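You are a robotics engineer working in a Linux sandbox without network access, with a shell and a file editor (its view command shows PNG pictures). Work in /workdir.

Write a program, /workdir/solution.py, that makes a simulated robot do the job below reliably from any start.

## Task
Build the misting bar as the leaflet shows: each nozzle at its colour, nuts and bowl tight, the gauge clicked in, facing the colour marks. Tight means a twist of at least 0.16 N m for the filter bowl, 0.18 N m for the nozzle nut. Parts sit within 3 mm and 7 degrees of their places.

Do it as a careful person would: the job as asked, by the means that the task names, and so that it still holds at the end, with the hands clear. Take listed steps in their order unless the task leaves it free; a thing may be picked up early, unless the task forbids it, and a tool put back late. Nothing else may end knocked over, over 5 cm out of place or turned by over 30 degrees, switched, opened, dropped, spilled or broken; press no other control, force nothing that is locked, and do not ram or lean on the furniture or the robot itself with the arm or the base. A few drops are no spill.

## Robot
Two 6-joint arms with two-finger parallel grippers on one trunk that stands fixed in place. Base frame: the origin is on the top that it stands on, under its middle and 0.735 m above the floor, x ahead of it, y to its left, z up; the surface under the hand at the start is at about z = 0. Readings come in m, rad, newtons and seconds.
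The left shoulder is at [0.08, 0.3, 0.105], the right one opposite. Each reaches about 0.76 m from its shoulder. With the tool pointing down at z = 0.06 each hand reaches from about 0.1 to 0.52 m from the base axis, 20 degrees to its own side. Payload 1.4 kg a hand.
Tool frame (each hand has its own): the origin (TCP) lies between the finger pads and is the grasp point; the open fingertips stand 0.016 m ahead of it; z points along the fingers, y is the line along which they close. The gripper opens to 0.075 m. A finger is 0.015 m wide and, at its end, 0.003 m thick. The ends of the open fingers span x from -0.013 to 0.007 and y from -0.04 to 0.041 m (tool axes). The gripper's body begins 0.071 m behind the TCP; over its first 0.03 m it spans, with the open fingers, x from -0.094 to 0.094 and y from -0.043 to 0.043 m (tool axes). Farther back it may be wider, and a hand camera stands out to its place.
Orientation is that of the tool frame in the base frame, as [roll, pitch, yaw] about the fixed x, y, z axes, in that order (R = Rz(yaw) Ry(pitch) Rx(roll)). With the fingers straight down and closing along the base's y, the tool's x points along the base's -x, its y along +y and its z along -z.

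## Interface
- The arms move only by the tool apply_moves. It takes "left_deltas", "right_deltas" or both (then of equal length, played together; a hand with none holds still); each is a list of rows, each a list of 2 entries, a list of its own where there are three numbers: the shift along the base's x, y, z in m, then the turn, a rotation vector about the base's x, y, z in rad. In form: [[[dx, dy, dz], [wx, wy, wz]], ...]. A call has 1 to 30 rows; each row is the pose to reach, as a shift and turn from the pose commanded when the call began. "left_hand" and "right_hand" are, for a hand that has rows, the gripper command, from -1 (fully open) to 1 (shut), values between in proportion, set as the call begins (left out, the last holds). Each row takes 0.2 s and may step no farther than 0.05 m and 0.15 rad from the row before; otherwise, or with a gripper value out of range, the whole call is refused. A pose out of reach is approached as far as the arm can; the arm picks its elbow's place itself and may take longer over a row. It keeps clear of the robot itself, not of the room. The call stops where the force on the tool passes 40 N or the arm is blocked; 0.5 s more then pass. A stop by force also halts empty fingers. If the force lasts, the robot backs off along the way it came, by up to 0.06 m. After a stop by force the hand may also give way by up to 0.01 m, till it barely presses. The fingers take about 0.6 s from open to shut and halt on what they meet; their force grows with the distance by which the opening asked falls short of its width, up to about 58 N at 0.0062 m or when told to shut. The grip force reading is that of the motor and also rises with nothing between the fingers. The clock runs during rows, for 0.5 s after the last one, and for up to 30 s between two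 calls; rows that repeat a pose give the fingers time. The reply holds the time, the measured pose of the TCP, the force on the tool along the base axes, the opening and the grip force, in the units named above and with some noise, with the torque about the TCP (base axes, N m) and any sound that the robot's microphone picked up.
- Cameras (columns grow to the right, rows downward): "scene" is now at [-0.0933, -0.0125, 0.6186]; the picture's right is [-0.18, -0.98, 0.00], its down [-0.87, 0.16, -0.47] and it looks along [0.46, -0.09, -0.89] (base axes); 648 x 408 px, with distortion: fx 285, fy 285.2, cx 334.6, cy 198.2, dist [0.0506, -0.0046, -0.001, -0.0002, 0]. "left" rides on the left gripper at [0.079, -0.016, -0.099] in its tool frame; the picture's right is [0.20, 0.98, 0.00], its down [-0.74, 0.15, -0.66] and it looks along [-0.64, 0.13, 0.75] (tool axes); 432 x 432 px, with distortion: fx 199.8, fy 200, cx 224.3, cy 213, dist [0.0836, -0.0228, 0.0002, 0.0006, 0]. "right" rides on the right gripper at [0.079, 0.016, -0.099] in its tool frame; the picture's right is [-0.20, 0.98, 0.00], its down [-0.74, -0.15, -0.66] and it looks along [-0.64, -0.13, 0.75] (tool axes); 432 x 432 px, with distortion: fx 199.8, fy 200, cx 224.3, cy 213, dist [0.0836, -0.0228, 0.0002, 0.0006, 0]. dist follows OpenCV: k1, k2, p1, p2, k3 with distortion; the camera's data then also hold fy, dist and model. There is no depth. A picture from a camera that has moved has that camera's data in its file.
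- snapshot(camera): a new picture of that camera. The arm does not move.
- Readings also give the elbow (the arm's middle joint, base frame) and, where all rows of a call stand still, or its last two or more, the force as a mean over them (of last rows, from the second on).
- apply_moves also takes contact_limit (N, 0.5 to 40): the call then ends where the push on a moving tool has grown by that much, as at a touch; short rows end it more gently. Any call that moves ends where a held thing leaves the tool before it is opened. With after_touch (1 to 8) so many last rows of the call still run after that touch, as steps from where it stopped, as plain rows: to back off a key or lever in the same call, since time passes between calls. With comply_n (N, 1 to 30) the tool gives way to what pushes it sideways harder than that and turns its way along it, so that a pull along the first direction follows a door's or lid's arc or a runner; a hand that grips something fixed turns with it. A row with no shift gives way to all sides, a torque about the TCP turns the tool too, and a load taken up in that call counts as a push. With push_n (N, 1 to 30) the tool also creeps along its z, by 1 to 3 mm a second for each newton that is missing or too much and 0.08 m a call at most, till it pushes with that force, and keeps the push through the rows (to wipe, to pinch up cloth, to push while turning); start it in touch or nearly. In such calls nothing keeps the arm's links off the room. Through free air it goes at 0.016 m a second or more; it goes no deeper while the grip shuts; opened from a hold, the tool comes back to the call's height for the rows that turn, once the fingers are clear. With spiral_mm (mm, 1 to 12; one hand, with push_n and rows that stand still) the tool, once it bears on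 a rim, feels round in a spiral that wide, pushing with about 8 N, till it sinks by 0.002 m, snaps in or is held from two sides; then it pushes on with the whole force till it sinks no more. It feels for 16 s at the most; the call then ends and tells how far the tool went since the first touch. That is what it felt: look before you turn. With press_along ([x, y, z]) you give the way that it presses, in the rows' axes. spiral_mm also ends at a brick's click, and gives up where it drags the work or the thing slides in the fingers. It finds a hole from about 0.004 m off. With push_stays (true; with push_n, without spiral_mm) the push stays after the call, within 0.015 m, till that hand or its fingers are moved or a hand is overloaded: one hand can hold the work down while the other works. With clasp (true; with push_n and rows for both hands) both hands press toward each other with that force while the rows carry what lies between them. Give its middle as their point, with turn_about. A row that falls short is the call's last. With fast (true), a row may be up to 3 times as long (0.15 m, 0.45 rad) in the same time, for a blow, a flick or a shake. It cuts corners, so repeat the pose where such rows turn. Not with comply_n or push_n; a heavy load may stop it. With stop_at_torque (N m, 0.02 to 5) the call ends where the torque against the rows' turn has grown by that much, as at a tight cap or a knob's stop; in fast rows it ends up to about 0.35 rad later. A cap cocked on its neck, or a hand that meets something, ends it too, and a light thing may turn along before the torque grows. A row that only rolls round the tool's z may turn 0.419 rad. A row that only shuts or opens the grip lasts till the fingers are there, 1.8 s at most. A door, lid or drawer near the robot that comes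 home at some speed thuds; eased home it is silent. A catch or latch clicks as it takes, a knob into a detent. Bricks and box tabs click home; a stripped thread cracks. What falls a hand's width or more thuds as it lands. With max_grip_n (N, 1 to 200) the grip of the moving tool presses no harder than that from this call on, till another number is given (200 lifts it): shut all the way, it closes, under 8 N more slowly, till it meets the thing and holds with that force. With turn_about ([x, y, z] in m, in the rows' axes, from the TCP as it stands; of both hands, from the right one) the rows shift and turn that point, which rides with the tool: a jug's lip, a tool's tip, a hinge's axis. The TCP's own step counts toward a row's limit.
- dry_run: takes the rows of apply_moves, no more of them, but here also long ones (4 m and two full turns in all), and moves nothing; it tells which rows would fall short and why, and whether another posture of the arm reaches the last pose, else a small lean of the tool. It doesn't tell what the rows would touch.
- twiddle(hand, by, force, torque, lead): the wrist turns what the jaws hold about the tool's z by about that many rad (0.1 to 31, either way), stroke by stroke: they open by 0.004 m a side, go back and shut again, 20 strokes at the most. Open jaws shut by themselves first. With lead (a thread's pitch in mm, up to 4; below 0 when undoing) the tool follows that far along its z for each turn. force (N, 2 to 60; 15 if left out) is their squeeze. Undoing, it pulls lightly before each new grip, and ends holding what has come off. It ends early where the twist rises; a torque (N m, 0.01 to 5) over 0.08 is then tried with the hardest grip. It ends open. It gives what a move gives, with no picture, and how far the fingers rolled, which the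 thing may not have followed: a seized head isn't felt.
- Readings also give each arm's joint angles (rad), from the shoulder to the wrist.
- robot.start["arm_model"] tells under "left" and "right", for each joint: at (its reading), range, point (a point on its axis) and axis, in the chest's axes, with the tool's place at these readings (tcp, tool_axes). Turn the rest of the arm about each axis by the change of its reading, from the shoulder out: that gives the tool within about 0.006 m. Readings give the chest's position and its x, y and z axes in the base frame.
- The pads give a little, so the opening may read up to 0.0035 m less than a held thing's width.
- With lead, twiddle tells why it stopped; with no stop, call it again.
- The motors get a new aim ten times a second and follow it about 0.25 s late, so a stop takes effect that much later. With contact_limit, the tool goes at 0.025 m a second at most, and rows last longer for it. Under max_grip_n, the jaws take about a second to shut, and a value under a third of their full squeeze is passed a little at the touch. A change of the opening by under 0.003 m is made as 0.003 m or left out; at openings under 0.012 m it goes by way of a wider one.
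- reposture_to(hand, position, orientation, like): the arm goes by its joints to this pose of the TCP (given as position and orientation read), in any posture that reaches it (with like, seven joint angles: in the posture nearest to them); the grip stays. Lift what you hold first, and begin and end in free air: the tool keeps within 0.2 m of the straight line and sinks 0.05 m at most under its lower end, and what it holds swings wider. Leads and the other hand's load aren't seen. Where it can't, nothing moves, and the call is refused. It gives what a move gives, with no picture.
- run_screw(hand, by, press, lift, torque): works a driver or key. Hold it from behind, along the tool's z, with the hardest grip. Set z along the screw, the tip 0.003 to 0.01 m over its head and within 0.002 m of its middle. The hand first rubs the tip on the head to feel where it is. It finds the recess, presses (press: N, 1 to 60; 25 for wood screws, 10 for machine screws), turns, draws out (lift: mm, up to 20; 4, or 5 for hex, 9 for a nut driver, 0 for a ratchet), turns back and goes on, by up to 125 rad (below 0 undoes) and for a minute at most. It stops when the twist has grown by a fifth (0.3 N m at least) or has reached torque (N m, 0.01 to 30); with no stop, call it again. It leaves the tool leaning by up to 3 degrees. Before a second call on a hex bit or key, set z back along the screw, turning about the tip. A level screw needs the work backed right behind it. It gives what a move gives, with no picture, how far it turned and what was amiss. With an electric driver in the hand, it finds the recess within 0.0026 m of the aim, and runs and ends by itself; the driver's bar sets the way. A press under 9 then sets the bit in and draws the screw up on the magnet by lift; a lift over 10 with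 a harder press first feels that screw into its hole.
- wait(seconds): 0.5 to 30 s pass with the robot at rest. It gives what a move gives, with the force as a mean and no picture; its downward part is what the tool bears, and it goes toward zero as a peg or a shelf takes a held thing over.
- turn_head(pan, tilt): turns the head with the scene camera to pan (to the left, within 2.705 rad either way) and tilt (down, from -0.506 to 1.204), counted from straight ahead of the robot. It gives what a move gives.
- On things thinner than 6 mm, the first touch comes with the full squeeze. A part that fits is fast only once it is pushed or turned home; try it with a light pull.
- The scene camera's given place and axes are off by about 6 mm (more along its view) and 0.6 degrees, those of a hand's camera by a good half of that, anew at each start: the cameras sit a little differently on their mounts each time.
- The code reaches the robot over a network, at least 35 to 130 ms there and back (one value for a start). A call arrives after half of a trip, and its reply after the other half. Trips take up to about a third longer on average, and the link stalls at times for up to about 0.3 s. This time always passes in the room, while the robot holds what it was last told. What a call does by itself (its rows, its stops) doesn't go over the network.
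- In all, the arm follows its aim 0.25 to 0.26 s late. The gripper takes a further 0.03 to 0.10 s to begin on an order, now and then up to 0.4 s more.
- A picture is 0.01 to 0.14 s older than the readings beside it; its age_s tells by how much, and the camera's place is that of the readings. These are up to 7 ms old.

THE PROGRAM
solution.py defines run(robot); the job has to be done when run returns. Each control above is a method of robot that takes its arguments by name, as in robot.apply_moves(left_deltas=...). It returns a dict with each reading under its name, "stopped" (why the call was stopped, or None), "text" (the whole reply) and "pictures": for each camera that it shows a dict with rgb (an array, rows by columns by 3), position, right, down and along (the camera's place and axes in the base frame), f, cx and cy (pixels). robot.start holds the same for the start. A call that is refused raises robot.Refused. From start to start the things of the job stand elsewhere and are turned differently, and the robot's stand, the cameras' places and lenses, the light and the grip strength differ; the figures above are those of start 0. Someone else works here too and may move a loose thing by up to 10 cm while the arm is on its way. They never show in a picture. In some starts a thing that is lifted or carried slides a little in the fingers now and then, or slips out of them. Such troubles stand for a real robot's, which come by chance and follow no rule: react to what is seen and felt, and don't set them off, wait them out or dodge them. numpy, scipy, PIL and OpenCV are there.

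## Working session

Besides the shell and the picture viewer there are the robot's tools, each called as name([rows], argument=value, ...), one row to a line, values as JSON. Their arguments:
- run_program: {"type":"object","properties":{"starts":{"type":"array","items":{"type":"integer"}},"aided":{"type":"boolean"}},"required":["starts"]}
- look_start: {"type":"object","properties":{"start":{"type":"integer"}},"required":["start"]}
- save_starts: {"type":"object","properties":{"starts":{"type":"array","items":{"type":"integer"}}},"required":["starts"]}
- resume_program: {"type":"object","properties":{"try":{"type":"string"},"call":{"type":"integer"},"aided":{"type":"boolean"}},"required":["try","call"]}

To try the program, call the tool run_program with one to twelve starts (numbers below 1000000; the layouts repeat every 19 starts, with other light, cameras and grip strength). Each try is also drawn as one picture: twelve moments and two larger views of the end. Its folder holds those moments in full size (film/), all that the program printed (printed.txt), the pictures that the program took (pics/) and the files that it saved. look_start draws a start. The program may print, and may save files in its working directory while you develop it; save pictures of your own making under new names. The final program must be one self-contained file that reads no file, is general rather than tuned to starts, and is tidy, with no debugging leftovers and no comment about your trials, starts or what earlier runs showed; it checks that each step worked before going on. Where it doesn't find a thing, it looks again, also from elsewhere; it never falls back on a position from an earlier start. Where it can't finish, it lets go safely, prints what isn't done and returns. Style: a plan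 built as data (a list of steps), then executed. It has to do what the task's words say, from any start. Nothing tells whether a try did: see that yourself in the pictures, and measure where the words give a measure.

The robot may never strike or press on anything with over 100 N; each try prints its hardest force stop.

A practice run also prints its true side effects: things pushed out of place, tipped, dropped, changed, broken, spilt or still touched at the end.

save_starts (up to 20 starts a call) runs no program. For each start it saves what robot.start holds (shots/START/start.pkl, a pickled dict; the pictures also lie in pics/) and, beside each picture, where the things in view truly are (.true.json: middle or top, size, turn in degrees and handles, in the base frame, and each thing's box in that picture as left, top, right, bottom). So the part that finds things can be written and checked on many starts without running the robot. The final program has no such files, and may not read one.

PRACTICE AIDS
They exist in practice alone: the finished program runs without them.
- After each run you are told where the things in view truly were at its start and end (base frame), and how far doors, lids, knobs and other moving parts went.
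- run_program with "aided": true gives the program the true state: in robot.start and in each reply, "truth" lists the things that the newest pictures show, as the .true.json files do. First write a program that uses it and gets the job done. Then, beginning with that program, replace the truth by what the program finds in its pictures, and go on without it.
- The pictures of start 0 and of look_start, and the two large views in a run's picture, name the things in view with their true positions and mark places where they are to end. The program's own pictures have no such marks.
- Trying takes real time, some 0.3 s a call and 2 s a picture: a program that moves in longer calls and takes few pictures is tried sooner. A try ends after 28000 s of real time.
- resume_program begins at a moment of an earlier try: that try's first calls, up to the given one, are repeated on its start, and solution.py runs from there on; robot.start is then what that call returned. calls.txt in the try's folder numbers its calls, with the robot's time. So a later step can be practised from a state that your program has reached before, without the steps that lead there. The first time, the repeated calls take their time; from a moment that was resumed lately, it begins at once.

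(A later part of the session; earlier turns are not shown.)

```bash
cd /workdir; cat src/m1*.py src/m6*.py
```

```text
import functools
import itertools
from dataclasses import dataclass

import cv2
import numpy as np
from scipy.spatial import ConvexHull
from scipy.spatial.transform import Rotation

# ---------------------------------------------------------------- geometry

X, Y, Z = np.eye(3)
MM = 1e-3
DEG = np.pi / 180
norm = np.linalg.norm


def unit(v):
    return v / np.maximum(norm(v, axis=-1, keepdims=True), 1e-12)


def rot(w):
    """Rotation matrix of a rotation vector (or of each in a stack)."""
    return Rotation.from_rotvec(w).as_matrix()


def rotvec(R):
    return Rotation.from_matrix(R).as_rotvec()


def about(axis, angle):
    return rot(np.multiply.outer(angle, axis))


def angle_between(a, b):
    return np.arctan2(norm(np.cross(a, b), axis=-1), (a * b).sum(-1))


def turn_onto(a, b):
    """The least rotation that takes direction a to direction b."""
    axis = np.cross(a, b)
    return about(unit(axis) if norm(axis) > 1e-9 else frame_on(a)[:, 0], angle_between(a, b))


def frame_on(axis):
    u = unit(np.cross(axis, X if abs(axis[0]) < 0.9 else Y))
    return np.array([u, np.cross(axis, u), axis]).T


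class Pose:
    """A rigid placement, or a stack of them."""

    def __init__(self, p=(0, 0, 0), R=None):
        self.p = np.array(p, float)
        self.R = np.eye(3) if R is None else R

    def __matmul__(self, other):
        return Pose(self.p + (self.R @ other.p[..., None])[..., 0], self.R @ other.R)

    def __call__(self, points):
        points = np.asarray(points)
        origin = self.p if points.ndim == 1 else self.p[..., None, :]
        return origin + points @ np.swapaxes(self.R, -1, -2)

    def __getitem__(self, i):
        return Pose(self.p[i], self.R[i])

    @property
    def inv(self):
        Rt = np.swapaxes(self.R, -1, -2)
        return Pose(-(Rt @ self.p[..., None])[..., 0], Rt)

    @property
    def axis(self):
        return self.R[..., 2]

    def shifted(self, d):
        p = self.p + d
        return Pose(p, np.broadcast_to(self.R, p.shape + (3,)).copy())

    def nudged(self, x):
        return Pose(self.p + x[:3], rot(x[3:]) @ self.R)

    def turned(self, R, centre):
        return Pose(centre + R @ (self.p - centre), R @ self.R)

    def minus(self, other):
        return np.concatenate([self.p - other.p, rotvec(self.R @ np.swapaxes(other.R, -1, -2))], -1)


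# ---------------------------------------------------------------- arm kinematics

SIDE = {"left": 1, "right": -1}
LIMITS = np.array([[-2.5, 2.5], [-1.536, 2.059], [0.45, 3.054], [-1.536, 1.536], [0.3, 2.84], [-2.059, 2.059]])
UPPER_ARM, FOREARM, WRIST = 0.264, np.array([0.245, 0, 0.06]), 0.074
FLANGE = np.array([[0, 0, 1.0], [0, 1, 0], [-1, 0, 0]])
TCP = np.array([0.044, 0, 0.1663])
DOWN = np.diag([-1.0, 1, -1])
SHOULDER = np.eye(6)[1]


def shoulder(hand):
    return np.array([0.06, 0.3 * SIDE[hand], 0.105])


def chain(hand, q):
    """Tool pose at joint angles q, with the places of shoulder, elbow, forearm end and wrist."""
    s, q = SIDE[hand], np.moveaxis(q, -1, 0)
    R = about(Z, -s * q[0])
    links = [shoulder(hand) + R @ (0.02 * X)]
    for angle, link in ((q[1], UPPER_ARM * Z), (q[2] - np.pi / 2, FOREARM), (q[3], WRIST * X)):
        R = R @ about(Y, angle)
        links.append(links[-1] + R @ link)
    R = R @ about(Z, s * (q[4] - np.pi / 2)) @ about(X, -s * q[5]) @ FLANGE
    return Pose(links[-1] + R @ TCP, R), links


def forward(hand, q):
    return chain(hand, q)[0]


def inverse(hand, pose):
    """Joint angles of a tool pose; NaN where the arm is too short."""
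    s = SIDE[hand]
    w = pose.p - pose.R @ TCP - shoulder(hand)
    swing = np.arctan2(w[..., 1], w[..., 0])
    M = about(Z, -swing) @ pose.R @ FLANGE.T
    pitch = np.arctan2(-M[..., 2, 0], M[..., 0, 0])
    yaw = np.arcsin(np.clip(M[..., 1, 0], -1, 1))
    roll = np.arctan2(-M[..., 1, 2], M[..., 1, 1])
    u = np.hypot(w[..., 0], w[..., 1]) - 0.02 - WRIST * np.cos(pitch)
    v = w[..., 2] + WRIST * np.sin(pitch)
    fore = norm(FOREARM)
    with np.errstate(invalid="ignore"):
        bend = np.arccos((u * u + v * v - UPPER_ARM**2 - fore**2) / (2 * UPPER_ARM * fore))
    q2 = np.arctan2(u, v) - np.arctan2(fore * np.sin(bend), UPPER_ARM + fore * np.cos(bend))
    q3 = bend + np.arctan2(FOREARM[2], FOREARM[0])
    q4 = (pitch - q2 - q3 + 1.5 * np.pi) % (2 * np.pi) - np.pi
    return np.stack([-s * swing, q2, q3, q4, np.pi / 2 + s * yaw, -s * roll], -1)


def joint_room(q):
    """How far the joints stay from their nearest limit; negative when out of reach."""
    return np.nan_to_num(np.minimum(q - LIMITS[:, 0], LIMITS[:, 1] - q).min(-1), nan=-1.0)
from m5_find import *  # dev

# ---------------------------------------------------------------- driving a soft arm

class Setback(Exception):
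    """Something did not go as planned; the step is tried again from what the cameras show."""

    def __init__(self, what, place=None, bar_moved=False):
        super().__init__(what)
        self.place, self.bar_moved = place, bar_moved


def subdivided(hand, path, shift, turn):
    """The joint path with points put in so that the tool steps no farther than this."""
    while True:
        tools = forward(hand, path)
        steps = np.maximum(norm(np.diff(tools.p, axis=0), axis=1) / shift,
                           norm(rotvec(tools.R[1:] @ np.swapaxes(tools.R[:-1], 1, 2)), axis=1) / turn)
        steps = np.maximum(steps, abs(np.diff(path, axis=0)).max(1) / (1.5 * turn))
        if steps.max() <= 1:
            return path
        path = np.concatenate([path[:1]] + [np.linspace(a, b, int(n) + 2)[1:] for a, b, n in zip(path, path[1:], steps)])


def paced(hand, path, pace):
    """Points along a joint path, one for each row, that start briskly and ease to a stop."""
    path = subdivided(hand, path, 0.01, 0.03)
    tools = forward(hand, path)
    steps = np.maximum(norm(np.diff(tools.p, axis=0), axis=1) / 0.045,
                       norm(rotvec(tools.R[1:] @ np.swapaxes(tools.R[:-1], 1, 2)), axis=1) / 0.135)
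    along = np.r_[0, np.cumsum(np.maximum(steps, abs(np.diff(path, axis=0)).max(1) / 0.2) + 1e-9)]
    left, step = [0.0], 0.06
    while left[-1] < along[-1]:
        left.append(left[-1] + min(step, pace, 0.6 * (along[-1] - left[-1]) + 0.3))
        step *= 2.2
    marks = along[-1] * (1 - np.array(left[::-1]) / left[-1])
    return np.stack([np.interp(marks, along, joint) for joint in path.T], 1)


class Arm:
    """One arm: its readings, its last command, and moves that allow for the friction and play of its joints."""

    PLAY = np.array([0.17, 0.08, 0.02, 0.03, 0.12, 0.09]) * DEG
    LAG = np.array([0.007, 0.018, 0.017, 0.015, 0.015, 0.015])
    STIFFNESS = np.array([80.0, 80, 80, 10, 10, 10])
    DITHER = np.r_[np.repeat(np.linspace(1.5, 0.6, 6) * (-1.0) ** np.arange(6), 2), 0]
    OPEN = 0.075

    def __init__(self, robot, hand):
        self.robot, self.hand = robot, hand
        self.note(robot.start)
        self.aim, self.aim_known, self.play = self.q, False, np.zeros(6)
        self.rig = Rig(hand, self.reading.inv @ View(robot.start["pictures"][hand]).pose)
        self.sightings, self.finger_sightings = {}, {}
        self.part = self.in_hand = self.as_gripped = self.holding = None

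    def note(self, reply):
        def read(name):
            return np.array(reply[f"{self.hand}_{name}"])

        self.reading = Pose(read("position"), Rotation.from_euler("xyz", read("orientation")).as_matrix())
        joints, solved = np.delete(read("joint angles"), 2), inverse(self.hand, self.reading)
        self.q = solved if abs(solved - joints).max() < 0.006 else joints
        self.width, self.force, self.moment = float(read("width")), read("wrist_force"), read("moment")
        self.text = reply.get("text", "")
        return reply

    @property
    def links(self):
        return self.q - self.play

    @property
    def tool(self):
        return self.rig.tool(self.links)

    def anchor(self, q=None):
        """Gives the arm an absolute command, so that later rows start from a known pose. Needs free air."""
        q = self.q if q is None else q
        pose = forward(self.hand, q)
        self.note(self.robot.reposture_to(hand=self.hand, position=pose.p.tolist(), like=np.insert(q, 2, 0).tolist(),
                                          orientation=Rotation.from_matrix(pose.R).as_euler("xyz").tolist()))
        self.aim, self.aim_known = q, True

    def _take_up_play(self, before, aims):
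        q, play, travel = before, self.play, 0
        for aim in aims:
            step = np.clip(q, aim - self.LAG, aim + self.LAG) - q
            q, play, travel = q + step, np.clip(play + step, -self.PLAY, self.PLAY), travel + abs(step)
        self.play = np.where(travel > 0.01, play, np.clip(self.play + self.q - before, -self.PLAY, self.PLAY))

    def send(self, aims, width=None, **options):
        """Commands these joint angles, one row each. Returns why the arm stopped early, or None."""
        aims = np.clip(aims, LIMITS[:, 0] - 0.02, LIMITS[:, 1] + 0.02)
        aims = subdivided(self.hand, np.vstack([self.aim, aims]), 0.049, 0.148)[1:]
        if width is not None:
            options[f"{self.hand}_hand"] = float(np.clip(1 - 2 * width / self.OPEN, -1, 1))
        for rows in np.array_split(aims, (len(aims) + 29) // 30):
            before, origin, poses = self.q, forward(self.hand, self.aim), forward(self.hand, rows)
            deltas = poses.minus(origin).reshape(-1, 2, 3).tolist()
            reply = self.note(self.robot.apply_moves(**{f"{self.hand}_deltas": deltas}, **options))
            self.aim = rows[-1]
            self._take_up_play(before, rows)
            record(self)  # dev
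            if reply["stopped"] or "out of reach" in self.text:
                self.aim, self.aim_known = self.q, False
                return reply["stopped"] or "out of reach"
        return None

    def follow(self, path, pace=1.0, push=None, **options):
        """Takes the links through these joint angles, leading each joint by what its friction holds back.

        push: a force to exert meanwhile, and the point of the tool where it acts."""
        path = paced(self.hand, np.vstack([self.links, path]), pace)
        lean = np.clip((self.aim - self.q) / self.LAG, -1, 1)
        slack, aims = self.aim - self.links - (self.LAG + self.PLAY) * lean, []
        for before, q in zip(path, path[1:]):
            lean = np.clip(lean + (q - before) / 0.003, -1, 1)
            slack = slack * np.clip(1 - abs(q - before) / 0.01, 0, 1)
            aims.append(q + (self.LAG + self.PLAY) * lean + slack + (self.strain(q, *push) if push else 0))
        return self.send(np.array(aims), **options)

    def strain(self, q, force, point):
        """How far the command must lie beyond the joints for a point of the tool to exert this force."""
        return force @ self.rig.slopes(q, point) / self.STIFFNESS

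    def line(self, start, goal):
        """Joint angles along the straight way between two tool poses, as far as it is in reach."""
        change = goal.minus(start)
        share = np.linspace(0, 1, int(max(norm(change[:3]) / 0.006, norm(change[3:]) / 0.05)) + 2)[:, None]
        path = self.rig.joints(Pose(start.p + share * change[:3], rot(share * change[3:]) @ start.R))
        return path[np.cumprod(joint_room(path) > -0.01) > 0]

    def rest(self):
        """Takes the strain off the joints."""
        return self.send(self.q[None])

    def grip(self, width, rows=3, **options):
        return self.send(np.tile(self.q, (rows, 1)), width=width, **options)

    def swing(self, point, height, step=0.004, ease=True):
        """Takes a point of the tool to a height with the shoulder alone, which leaves the other joints undisturbed."""
        change = (self.rig.swung(self.links, point, height) - self.links)[1]
        way = np.sign(change)
        begin = self.q[1] + way * max(way * (self.aim - self.q)[1], 0.75 * self.LAG[1])
        share = np.linspace(0, 1, int(abs(height - self.tool(point)[2]) / step) + 3)[1:]
        aims = np.tile(self.q if ease else self.aim, (len(share), 1))
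        aims[:, 1] = begin + change * (1 - (1 - share) ** 1.6)
        return self.send(aims)

    @property
    def bearing(self):
        """Roughly the force with which the shoulder presses down, beyond its friction."""
        return ((self.aim - self.q - self.LAG) * self.STIFFNESS)[1] / norm((self.reading.p - shoulder(self.hand))[:2])

    def sink(self, point, height, force=2.0, tolerance=0.0007):
        """Swings a point of the tool down to a height or until it bears on something. Returns what is left."""
        for stage in range(12):
            above = self.tool(point)[2] - height
            if above < tolerance or stage and self.bearing > force:
                break
            self.swing(point, height + max(above - 0.007, 0), 0.0025, ease=not stage)
        return self.tool(point)[2] - height

    def miss(self, point, target):
        """How far beside the target a swing would take a point of the tool."""
        return (target - self.rig.tool(self.rig.swung(self.links, point, target[2]))(point))[:2]

    def trim(self, point, target, tolerance, tries=3):
        """Shakes the wrist into the place from which a swing takes a point of the tool to the target."""
        trail = []  # dev
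        for _ in range(tries):
            miss = self.miss(point, target)
            trail.append(mm(miss))  # dev
            if norm(miss) < tolerance:
                break
            J = self.rig.slopes(self.rig.swung(self.links, point, target[2]), point)
            J = J[:2] - np.outer(J[:2, 1] / J[2, 1], J[2])
            choices = []
            for joints in ([3], [4], [5], [3, 4], [3, 5], [4, 5]):
                A = J[:, joints]
                change = np.linalg.solve(A.T @ A + 4e-5 * np.eye(len(joints)), A.T @ miss)
                choices.append((norm(miss - A @ change) ** 2 + 1.5e-6 * (A**2).sum() + 1e-4 * change @ change, joints, change))
            _, joints, change = min(choices, key=lambda c: c[0])
            trail.append(joints)  # dev
            aims = np.tile(self.q, (len(self.DITHER), 1))
            aims[:, joints] = self.links[joints] + change + np.outer(self.DITHER, np.copysign(self.LAG[joints], change))
            self.send(aims)
            self.play[joints] = 0
        log("   trim", *trail, mm(self.miss(point, target)))  # dev
```

```bash
cd /workdir; cat src/m7*.py src/m9*.py
```

```text
from m6_arm import *  # dev

# ---------------------------------------------------------------- planning: clearances, routes, grasps

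@functools.lru_cache(None)
def hand_points(width):
    """Points all over the hand at an opening in mm, and the clearance that each must keep."""
    sections = np.array([(s[0][2], s[0][0], s[3][0], s[0][1], s[3][1]) for s in FINGER_SECTIONS[::-1]], float)
    points = []
    for z in (16, 9, 1, -10, -23, -36, -52, -68):
        back, front, inner, outer = (np.interp(z, sections[:, 0], column) for column in sections.T[1:])
        points += [(x, side * (width / 2 + y), z) for side in (-1, 1) for y in (inner, outer)
                   for x in np.linspace(back, front, int((front - back) / (7 - z / 10)) + 2)]
    points += itertools.product(np.linspace(-96, 8, 6), np.linspace(-45, 45, 5), [-70])
    points += itertools.product((-96, -44, 8), (-45, 0, 45), (-100, -135, -170))
    points += itertools.product((40, 70, 96), (-36, 0, 36), (-76, -100, -130))
    points = np.array(points) * MM
    return points, np.interp(points[:, 2], [-0.06, 0.016], [6 * MM, 0.3 * MM])


def balls(hand, q):
    """The arm as balls, from the shoulder to the fingertips: centres and radii."""
    tool, (root, elbow, forearm, wrist) = chain(hand, q)
    centres = [root, (2 * root + elbow) / 3, (root + 2 * elbow) / 3, elbow, (elbow + forearm) / 2, forearm, wrist,
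               tool([-0.044, 0, -0.1]), tool([0.079, 0, -0.099]), tool([-0.02, 0, -0.04]), tool.p]
    return np.stack(centres, -2), np.array([50, 45, 45, 55, 50, 50, 45, 60, 30, 50, 30]) * MM


@dataclass
class Grasps:
    """The ways to hold a kind of part: tool poses in its frame, with width, tilt from its axis, style and cost."""
    tool: Pose
    width: np.ndarray
    tilt: np.ndarray
    style: np.ndarray
    cost: np.ndarray


@functools.lru_cache(None)
def grasps_of(kind):
    rows, style = [], 0
    for width, level, overs in kind.holds:
        pads = hand_points(round(width))[0]
        for spin, over in itertools.product((0,) if kind.round else (0, 180), overs):
            style += 1
            for tilt in np.arange(-175, 181, 5) * DEG:
                R = about(Z, spin * DEG) @ about(Y, -tilt) @ DOWN
                tool = Pose(level * MM * Z + R @ np.array([-1, 0, over - 16]) * MM, R)
                if kind.model.distance(tool(pads)).min() > -1.2 * MM:
                    rows.append((tool.p, R, width * MM, tilt, style, 0.5 * (1 - over / overs[0])))
    p, R, *rest = map(np.array, zip(*rows))
    return Grasps(Pose(p, R), *rest)


@dataclass(eq=False)
class Hole:
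    """Where a part's foot goes in: the mouth in the frame of a body, how far below the mouth the part is let go,
    and the heights above the mouth at which the foot is lined up."""
    body: Body
    mouth: np.ndarray
    depth: float
    hovers: tuple = (0.004,)


@dataclass(eq=False)
class Station:
    """A pose in which a part is taken or put.

    lift: the straight way up from it. slack: how far the part may lean when let go there.
    tilt: how far the tool may lean from the part's axis. gap: how much wider than the part the fingers open."""
    pose: Pose
    lift: float = 0.02
    slack: float = 0.0
    tilt: float = np.pi
    cost: float = 0.0
    gap: float = 0.013
    hole: Hole = None


class Planner:
    """Finds clear routes, grasps, and places to put a part down for a better grasp."""

    TRANSIT = 0.075

    def __init__(self, arms):
        self.arms = arms
        self.random = np.random.default_rng(0)

    def room(self, arm, q, width, terrain, load=None, others=True):
        """Clearance to spare in each of these postures, with the points of a load in the tool's frame."""
        points, margins = hand_points(round(width / MM))
        if load is not None:
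            points, margins = np.r_[points, load], np.r_[margins, np.zeros(len(load))]
        spare = (terrain.clearance(arm.rig.tool(q)(points)) - margins).min(-1)
        centres, radii = balls(arm.hand, q)
        shell = centres[:, 4:7, None] + 0.055 * np.array([X, Y, -Y, -Z])
        spare = np.minimum(spare, terrain.clearance(shell).min((1, 2)))
        own = norm(centres[:, 7:, None] - centres[:, None, :3], axis=-1) - radii[7:, None] - radii[:3]
        spare = np.minimum(spare, own.min((1, 2)) - 0.007)
        for point, normal in terrain.walls:
            spare = np.minimum(spare, ((point - centres[:, 1:]) @ normal - radii[1:]).min(1) - 0.025)
        for other in self.arms if others else ():
            if other is not arm:
                spare = np.minimum(spare, self.apart(arm, q, other, other.q) - 0.015)
        return spare

    @staticmethod
    def apart(arm, q, other, other_q):
        """Distance of one arm in each of these postures from the other arm in one posture."""
        centres, radii = balls(arm.hand, q)
        return (norm(centres[:, :, None] - balls(other.hand, other_q)[0], axis=-1) - radii[:, None] - radii).min((1, 2))

    def route(self, arm, goal, width, terrain, load=None):
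        """Joint waypoints that take the arm clear of everything to the goal, or None."""
        ends, up = np.array([arm.links, goal]), -SHOULDER
        tools, spare = arm.rig.tool(ends), self.room(arm, ends, width, terrain, load)
        lowest = tools(np.vstack([hand_points(round(width / MM))[0]] + [load] * (load is not None)))[..., 2].min(1)
        lifts = np.maximum(self.TRANSIT - lowest, 0) / norm((tools.p - shoulder(arm.hand))[:, :2], axis=1)
        first, last = ends + np.outer(lifts, up) * (norm((tools.p[1] - tools.p[0])[:2]) > 0.05)
        rises = sorted(itertools.product((0, 0.05, 0.12, 0.22, 0.36, 0.55), repeat=2), key=sum)
        routes = [[first + a * up, last + b * up, goal] for a, b in rises]
        for _ in range(150):
            a, b = self.random.uniform(0.03, 0.3, 2)
            middle = (first + last) / 2 + 0.2 * up + self.random.normal(0, (0.3, 0.35, 0.35, 0.35, 0.2, 0.4))
            routes.append([ends[0] + a * up, middle, goal + b * up, goal])
        for want in (0.016, 0.007):
            for waypoints in routes:
                path = np.array([ends[0]] + waypoints)
                if joint_room(path[1:-1]).min() < min(joint_room(ends).min(), 0.02):
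                    continue
                path = subdivided(arm.hand, path, 0.012, 0.08)
                gone = np.r_[0, np.cumsum(norm(np.diff(forward(arm.hand, path).p, axis=0), axis=1))]
                need = np.minimum(want, np.minimum(spare[0] + 0.1 * gone, spare[1] + 0.1 * (gone[-1] - gone)) - 2 * MM)
                if all((self.room(arm, path[part], width, terrain, load) >= need[part]).all()
                       for part in (slice(0, None, 4), slice(None))):
                    return np.array(waypoints)
        return None

    def rate(self, arm, tools, width, station, terrain, leeway=0.0):
        """Cost of using each of these tool poses at the station; infinite where the arm cannot.

        leeway, from 0 to 1, eats into the safety margins."""
        cost = np.full(len(tools.p), np.inf)
        i = np.flatnonzero((tools.axis[:, 2] < 0.1 * leeway - 0.35) & (abs(tools.R[:, 2, 1]) < 0.65))
        if not len(i):
            return cost
        q = arm.rig.joints(tools[i])
        reach = np.minimum(joint_room(q), joint_room(arm.rig.joints(tools[i].shifted(station.lift * Z))) + 0.04)
        i, q, reach = (values[reach > 0.09 - 0.05 * leeway] for values in (i, q, reach))
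        for each in np.unique(width[i]):
            k = width[i] == each
            spare = self.room(arm, q[k], each + station.gap, terrain, others=False) + 0.002 * leeway
            lean = angle_between(tools.axis[i[k]], -Z)
            cost[i[k]] = (np.where(spare > 0, 0.8 * np.exp(-np.maximum(spare, 0) / 0.002), np.inf)
                          + 1.5 * np.exp(-reach[k] / 0.15) + 0.8 * lean**2 + 3 * tools.R[i[k], 2, 1] ** 2
                          + 0.05 * q[k, 5] ** 2 + 0.5 * (q[k, 4] - np.pi / 2) ** 2)
        return cost

    @staticmethod
    def spins(kind, pose):
        """The poses that are the same to this kind of part, beginning with the one whose y is level."""
        if not kind.round:
            return Pose(pose.p[None], pose.R[None])
        level = turn_onto(Z, pose.axis) @ about(Z, np.arctan2(pose.axis[1], pose.axis[0]))
        return Pose(np.tile(pose.p, (24, 1)), level @ about(Z, np.arange(24) * np.pi / 12))

    def options(self, arm, kind, station, terrain, leeway):
        """For each grasp of the kind, its least cost at the station and the tool pose that has it."""
        grasps, spins = grasps_of(kind), self.spins(kind, station.pose)
        tools = spins[:, None] @ grasps.tool
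        usable = np.broadcast_to(abs(grasps.tilt) <= station.tilt + 1e-6, tools.p.shape[:2])
        cost, widths = np.full(usable.shape, np.inf), np.broadcast_to(grasps.width, usable.shape)
        cost[usable] = self.rate(arm, tools[usable], widths[usable], station, terrain, leeway)
        return cost.min(0), tools[cost.argmin(0), np.arange(cost.shape[1])]

    def first_leg(self, kind, source, goal, tiers, terrain, shunned=(), leeway=0.0):
        """The arm, grasp, tool pose and station of the first carry on the best way from source to goal, or None.

        tiers: groups of stations on the way, each tried only if those before offer no good way.
        shunned: (arm, tool pose) of grasps that have failed."""
        grasps = grasps_of(kind)
        leaning = abs((grasps.tilt[:, None] - grasps.tilt + np.pi) % (2 * np.pi) - np.pi)
        leaning[grasps.style[:, None] != grasps.style] = np.inf
        stations, takes, puts, leg = [], [], [], None
        for good, tier in zip((3.5, 7.0, np.inf), itertools.chain([[source, goal]], tiers)):
            for station in tier:
                found = [self.options(arm, kind, station, terrain, leeway * (station in (source, goal))) for arm in self.arms]
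                penalty = np.where(leaning <= station.slack + 1e-6, 2.5 * np.minimum(leaning, 1), np.inf)
                stations.append(station)
                takes.append(np.array([cost + grasps.cost for cost, _ in found]))
                puts.append(np.array([(cost + penalty).min(1) + station.cost for cost, _ in found]))
                if station is source:
                    tools = [tool for _, tool in found]
                    for arm, tool in shunned:
                        a = self.arms.index(arm)
                        takes[0][a] += 0.7 * (norm(tools[a].minus(tool)[:, 3:], axis=1) < 12 * DEG)
            legs = np.array([[(take + put).min() for put in puts] for take in takes])
            rest = np.where(np.arange(len(stations)) == 1, 0, np.inf)
            for _ in range(3):
                rest[2:] = (legs + rest).min(1)[2:]
            best = (legs[0] + rest).argmin()
            total = legs[0, best] + rest[best]
            if total < np.inf:
                a, g = np.unravel_index((takes[0] + puts[best]).argmin(), takes[0].shape)
                leg = self.arms[a], g, tools[a][g], stations[best]
                S.total = total  # dev
            if total < good:
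                break
        return leg

    def put_pose(self, arm, station, terrain):
        """The best tool pose for putting the held part at the station, or None."""
        kind, in_hand = arm.part.kind, arm.in_hand
        leans = np.arange(-station.slack, station.slack + 1e-6, 5 * DEG)
        tools = self.spins(kind, station.pose)[:, None] @ Pose(np.zeros((len(leans), 3)), about(Y, leans)) @ in_hand.inv
        tools = Pose(tools.p.reshape(-1, 3), tools.R.reshape(-1, 3, 3))
        if not station.hole:
            parts = tools @ in_hand
            tools = tools.shifted((station.pose(kind.model.centre) - parts(kind.model.centre)) * [1, 1, 0])
            points = (tools @ in_hand)(kind.model.points)
            tools = tools.shifted(Z * (terrain.under(points) - points[..., 2]).max(1)[:, None])
        for leeway in (0.0, 1.0):
            cost = self.rate(arm, tools, np.full(len(tools.p), arm.width), station, terrain, leeway)
            cost += 2.5 * np.tile(abs(leans), len(cost) // len(leans)) + 0.15 * norm(tools.minus(arm.tool)[:, 3:], axis=1)
            if cost.min() < np.inf:
                return tools[cost.argmin()]
        return None

    def stroke(self, kind, foot, terrain):
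        """The arm, grip width and tool poses of the best clockwise stroke for screwing a part down, or None."""
        grasps, best = grasps_of(kind), (0, None)
        usable = (grasps.tilt > -1e-6) & (grasps.tilt < 21 * DEG) & (grasps.width == grasps.width[-1])
        for arm, g in itertools.product(self.arms, np.flatnonzero(usable)):
            outward = foot - shoulder(arm.hand)
            yaws = np.arctan2(outward[1], outward[0]) + np.arange(100, -101, -5) * DEG
            tools = Pose(foot, about(Z, yaws)) @ grasps.tool[g]
            q = arm.rig.joints(tools)
            free = joint_room(q) > 0.12
            if free.any():
                free[free] = self.room(arm, q[free], grasps.width[g] + 0.014, terrain, others=False) > 0.004
                run = max(np.split(np.arange(len(q)), np.flatnonzero(~free)), key=len)
                run = run[free[run]]
                worth = 5 * len(run) - 3 * grasps.tilt[g] / DEG - 200 * grasps.cost[g] + 200
                if len(run) > 8 and worth > best[0]:
                    best = worth, (arm, grasps.width[g], tools[run])
        return best[1]
from m8_bench import *  # dev

# ---------------------------------------------------------------- moving about and looking for things

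class Scout:
    """Takes the hands from place to place and to where their cameras show what is needed."""

    def __init__(self, robot):
        self.robot = robot
        self.arms = [Arm(robot, hand) for hand in SIDE]
        self.bench, self.planner = Bench(robot, self.arms), Planner(self.arms)
        self.lookouts = {arm: self.postures(arm.hand) for arm in self.arms}
        S.bench = self.bench  # dev

    def postures(self, hand, count=5000):
        """A stock of postures with the hand above everything on the bench."""
        swing, reach, height, tilt, lean, roll = self.planner.random.uniform(
            (-1.5, 0.1, 0.11, -0.3, -0.4, -1.9), (1.6, 0.56, 0.24, 0.9, 0.4, 1.9), (count, 6)).T
        facing = about(Z, SIDE[hand] * swing)
        place = shoulder(hand) * [1, 1, 0] + facing[:, :, 0] * reach[:, None] + np.outer(height, Z)
        q = inverse(hand, Pose(place, facing @ about(Y, -tilt) @ about(X, lean) @ about(Z, roll) @ DOWN))
        return q[joint_room(q) > 0.12]

    @staticmethod
    def load(arm):
        return arm.in_hand(arm.part.model.points[::2]) if arm.part else None

    @staticmethod
    def check(arm, stopped=None):
        """Raises a setback if the arm has lost what it held or was stopped."""
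        if arm.part and (stopped and "left" in stopped or arm.width < arm.holding - 0.006):
            name, arm.part = arm.part.kind.name, None
            raise Setback(f"the {name} slipped out of the fingers", arm.tool.p)
        if stopped:
            raise Setback(f"the {arm.hand} arm was stopped: {stopped}")

    def make_way(self, arm, postures, distance):
        """Sends the other arm aside if it is nearer than this to any of these postures of the arm."""
        other = self.arms[arm is self.arms[0]]
        if self.planner.apart(arm, postures, other, other.q).min() < distance:
            q = self.lookouts[other]
            apart = np.min([self.planner.apart(other, q, arm, each) for each in postures], 0)
            self.retire(other, 6 * np.minimum(apart, distance + 0.06))

    def retire(self, arm, worth=0.0):
        """Takes the arm to a nearby posture high up on its own side."""
        q = self.lookouts[arm]
        place = forward(arm.hand, q).p
        score = worth + np.minimum(place[:, 1] * SIDE[arm.hand], 0.3) + 2 * np.minimum(place[:, 2], 0.16) - 0.1 * abs(q - arm.q).max(1)
        order = np.argsort(-score)[:400]
        if not arm.aim_known:
            arm.anchor()
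        terrain, load = self.bench.terrain(), self.load(arm)
        for goal in q[order[self.planner.room(arm, q[order], arm.width, terrain, load) > 0.016]][:4]:
            route = self.planner.route(arm, goal, arm.width, terrain, load)
            if route is not None:
                return self.check(arm, arm.follow(route, 0.9))
        raise Setback(f"the {arm.hand} arm cannot get out of the way")

    def travel(self, arm, goal, width=None):
        """Takes the arm to these joint angles by a clear way, after sending the other arm aside if need be."""
        if not arm.aim_known:
            arm.anchor()
        for distance in (0.05, 0.14):
            self.make_way(arm, np.linspace(arm.q, goal, 7), distance)
            route = self.planner.route(arm, goal, max(width or 0, arm.width), self.bench.terrain(), self.load(arm))
            if route is not None:
                return self.check(arm, arm.follow(route, 0.9, width=width))
        raise Setback(f"no clear way for the {arm.hand} arm")

    def look_from_best(self, worths):
        """Takes a picture from the clear lookout that is worth most, less the way there; None if there is none."""
        offers, most = [], max(worth.max() for worth in worths.values())
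        for arm, worth in worths.items():
            q = self.lookouts[arm]
            score = worth - 0.06 * most * abs(q - arm.q).max(1)
            order = np.argsort(-score)[:200]
            room = self.planner.room(arm, q[order], arm.OPEN, self.bench.terrain(), others=False)
            offers += [(score[i], arm, q[i]) for i in order[(room > 0.016) & (worth[order] > 0)][:2]]
        for _, arm, q in sorted(offers, key=lambda offer: -offer[0]):
            try:
                self.travel(arm, q, arm.OPEN)
                return self.bench.look(arm)
            except Setback as setback:
                print(setback)
        return None

    def look_at(self, point, unlike=(), arms=None):
        """A close picture of a point, from another side than these views."""
        worths = {}
        for arm in arms or self.arms:
            cameras = arm.rig.camera(self.lookouts[arm])
            worths[arm] = self.bench.sharpness(arm, cameras, point[None])[:, 0] * (1.3 - 2 * norm(cameras.p - point, axis=1))
            for view in unlike:
                worths[arm] *= np.clip(angle_between(cameras.p - point, view.pose.p - point) / (45 * DEG), 0.05, 1)
        return self.look_from_best(worths)

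    def spot_bar(self, picture=None):
        """The bar and its marks as the head sees them, after moving the arms and the head if need be."""
        found = find_bar(self.bench.overview(picture))
        for pan, tilt, swing in ((0, 1.1, 0.1), (0.45, 1.0, -0.2), (-0.3, 1.0, 0.4), (0.2, 0.85, 0.1)):
            if found:
                break
            for arm in self.arms:
                if self.bench.bar:
                    self.retire(arm, -abs(self.lookouts[arm][:, :2] - [-swing, -0.3]).sum(1))
                else:
                    arm.anchor(np.array([-swing / 2, -0.2, 1.75, 1.0, np.pi / 2, 0.0]))
            self.robot.turn_head(pan=pan, tilt=tilt)
            found = find_bar(self.bench.overview())
        if not found:
            raise Setback("the bar is not in sight", bar_moved=True)
        log("bar", mm(found[0].pose.p), rotvec(found[0].pose.R) / DEG, found[1])  # dev
        return found

    def follow_bar(self):
        """Finds the bar again on its board, first from the head and then from close by."""
        bench, views = self.bench, []
        for arm in self.arms:
            self.retire(arm)
        bench.move_bar(self.spot_bar()[0].pose)
        for _ in range(2):
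            views += filter(None, [self.look_at(bench.bar.pose(np.array([-0.02, 0, 0.05])), views,
                                                [arm for arm in self.arms if not arm.part])])
        bar = Body(bench.bar.model, bench.bar.pose)
        fit = fit_body(bar, views, bench.world(), stiffness([0.01, 0.01, 1e-5, 1e-4, 1e-4, 0.1]), (14, 10, 6, 4, 3, 2))
        if fit.quality > 0.45:
            bench.move_bar(bar.pose)

    def ground(self):
        """Points all over the table where a part may lie, and how likely each is."""
        grid = np.array(list(itertools.product(range(-400, 200, 30), range(-470, 510, 30), [15]))) * MM
        ground = self.bench.board.pose(grid)
        free = Terrain(self.bench.fixtures).under(ground) < 0.03
        return ground[free], np.where((grid[free, 0] > -0.26) & (abs(grid[free, 1]) < 0.48), 1.0, 0.15)

    def shown(self, view, ground):
        """How well the view shows each point of the ground."""
        rays = ground - view.pose.p
        open_ = view.cast(self.bench.world() + view.robot, unit(rays))[0] > norm(rays, axis=1) - 0.015
        return self.bench.sharpness(view.arm, view.pose[None], ground)[0] * open_

    def novelty(self, arm, views):
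        """How unlike the postures of these views each lookout is."""
        novelty = np.ones(len(self.lookouts[arm]))
        for view in views:
            if view.arm is arm:
                off = (self.lookouts[arm] - view.links) / [0.6, 0.8, 0.8, 0.6, 0.5, 1.2]
                novelty *= 1 - 0.9 * np.exp(-(off**2).sum(1))
        return novelty

    def survey(self):
        """Calibrates each arm on the bar, then looks over the whole bench for the parts."""
        bench = self.bench
        bench.lay_out(*self.spot_bar(self.robot.start["pictures"]["scene"]))
        along_bar = bench.bar.pose(np.array(list(itertools.product((-35, 10), range(-190, 190, 30), [50]))) * MM)
        views, (ground, unseen) = [], self.ground()
        for arm in self.arms:
            q = self.lookouts[arm]
            cameras, height = arm.rig.camera(q), forward(arm.hand, q).p[:, 2]
            of_bar, of_ground = (bench.sharpness(arm, cameras, points) for points in (along_bar, ground))
            own = np.clip(0.6 + 4 * SIDE[arm.hand] * ground[:, 1], 0, 1)
            for _ in range(14):
                if len(arm.sightings) < 5:
                    worth = of_bar.mean(1) * (height > (0.125 if arm.sightings else 0.17)) * self.novelty(arm, views)
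                else:
                    worth = of_ground @ np.float32(unseen * own) * self.novelty(arm, views)
                    if worth.max() < 4:
                        break
                view = self.look_from_best({arm: worth})
                if view:
                    views.append(view)
                    bench.calibrate(arm, [view], 32 if len(arm.sightings) < 3 else 12)
                    unseen *= 1 - self.shown(view, ground)
            bench.calibrate(arm, [view for view in views if view.arm is arm])
            if len(arm.sightings) < 4:
                raise Setback(f"the {arm.hand} arm could not be calibrated")
            log("rig", arm.rig.x[:6] / DEG, mm(arm.rig.x[6:12]), arm.rig.x[12:15] / DEG, mm(arm.rig.x[15:18]))  # dev
        self.search(KIT, ground, unseen, views, bench.discover(views), 10)
        bench.floor = 0.0

    def search(self, kinds, ground, unseen, views, doubtful, looks):
        """Looks at doubtful finds and at the unseen ground until no part of these kinds is missing."""
        bench, examined = self.bench, []
        sight = functools.lru_cache(None)(lambda arm: bench.sharpness(arm, arm.rig.camera(self.lookouts[arm]), ground))
        for _ in range(looks):
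            wanted = [kind for kind in bench.missing() if kind in kinds]
            log("missing", [k.name for k in wanted], len(doubtful))  # dev
            if not wanted:
                return
            doubtful = [part for part in doubtful
                        if part.kind in wanted and sum(norm(part.middle - place) < 0.02 for place in examined) < 2]
            if doubtful:
                examined.append(doubtful.pop(0).middle)
                view = self.look_at(examined[-1], bench.sides(examined[-1], views, bench.world())[:2])
            else:
                view = self.look_from_best({arm: sight(arm) @ np.float32(unseen) * self.novelty(arm, views)
                                            for arm in self.arms})
            if view:
                unseen = unseen * (1 - 0.9 * self.shown(view, ground))
                doubtful = bench.discover([view], views) + doubtful
                views = views[-20:] + [view]

    def search_again(self, kind, place=None):
        """Looks for a part that has gone missing, first around the place where it was last seen."""
        ground, unseen = self.ground()
        if place is not None:
            unseen = unseen * (0.1 + 1 / (1 + (norm((ground - place)[:, :2], axis=1) / 0.09) ** 4))
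        self.search([kind], ground, unseen, [], [], 30)
```

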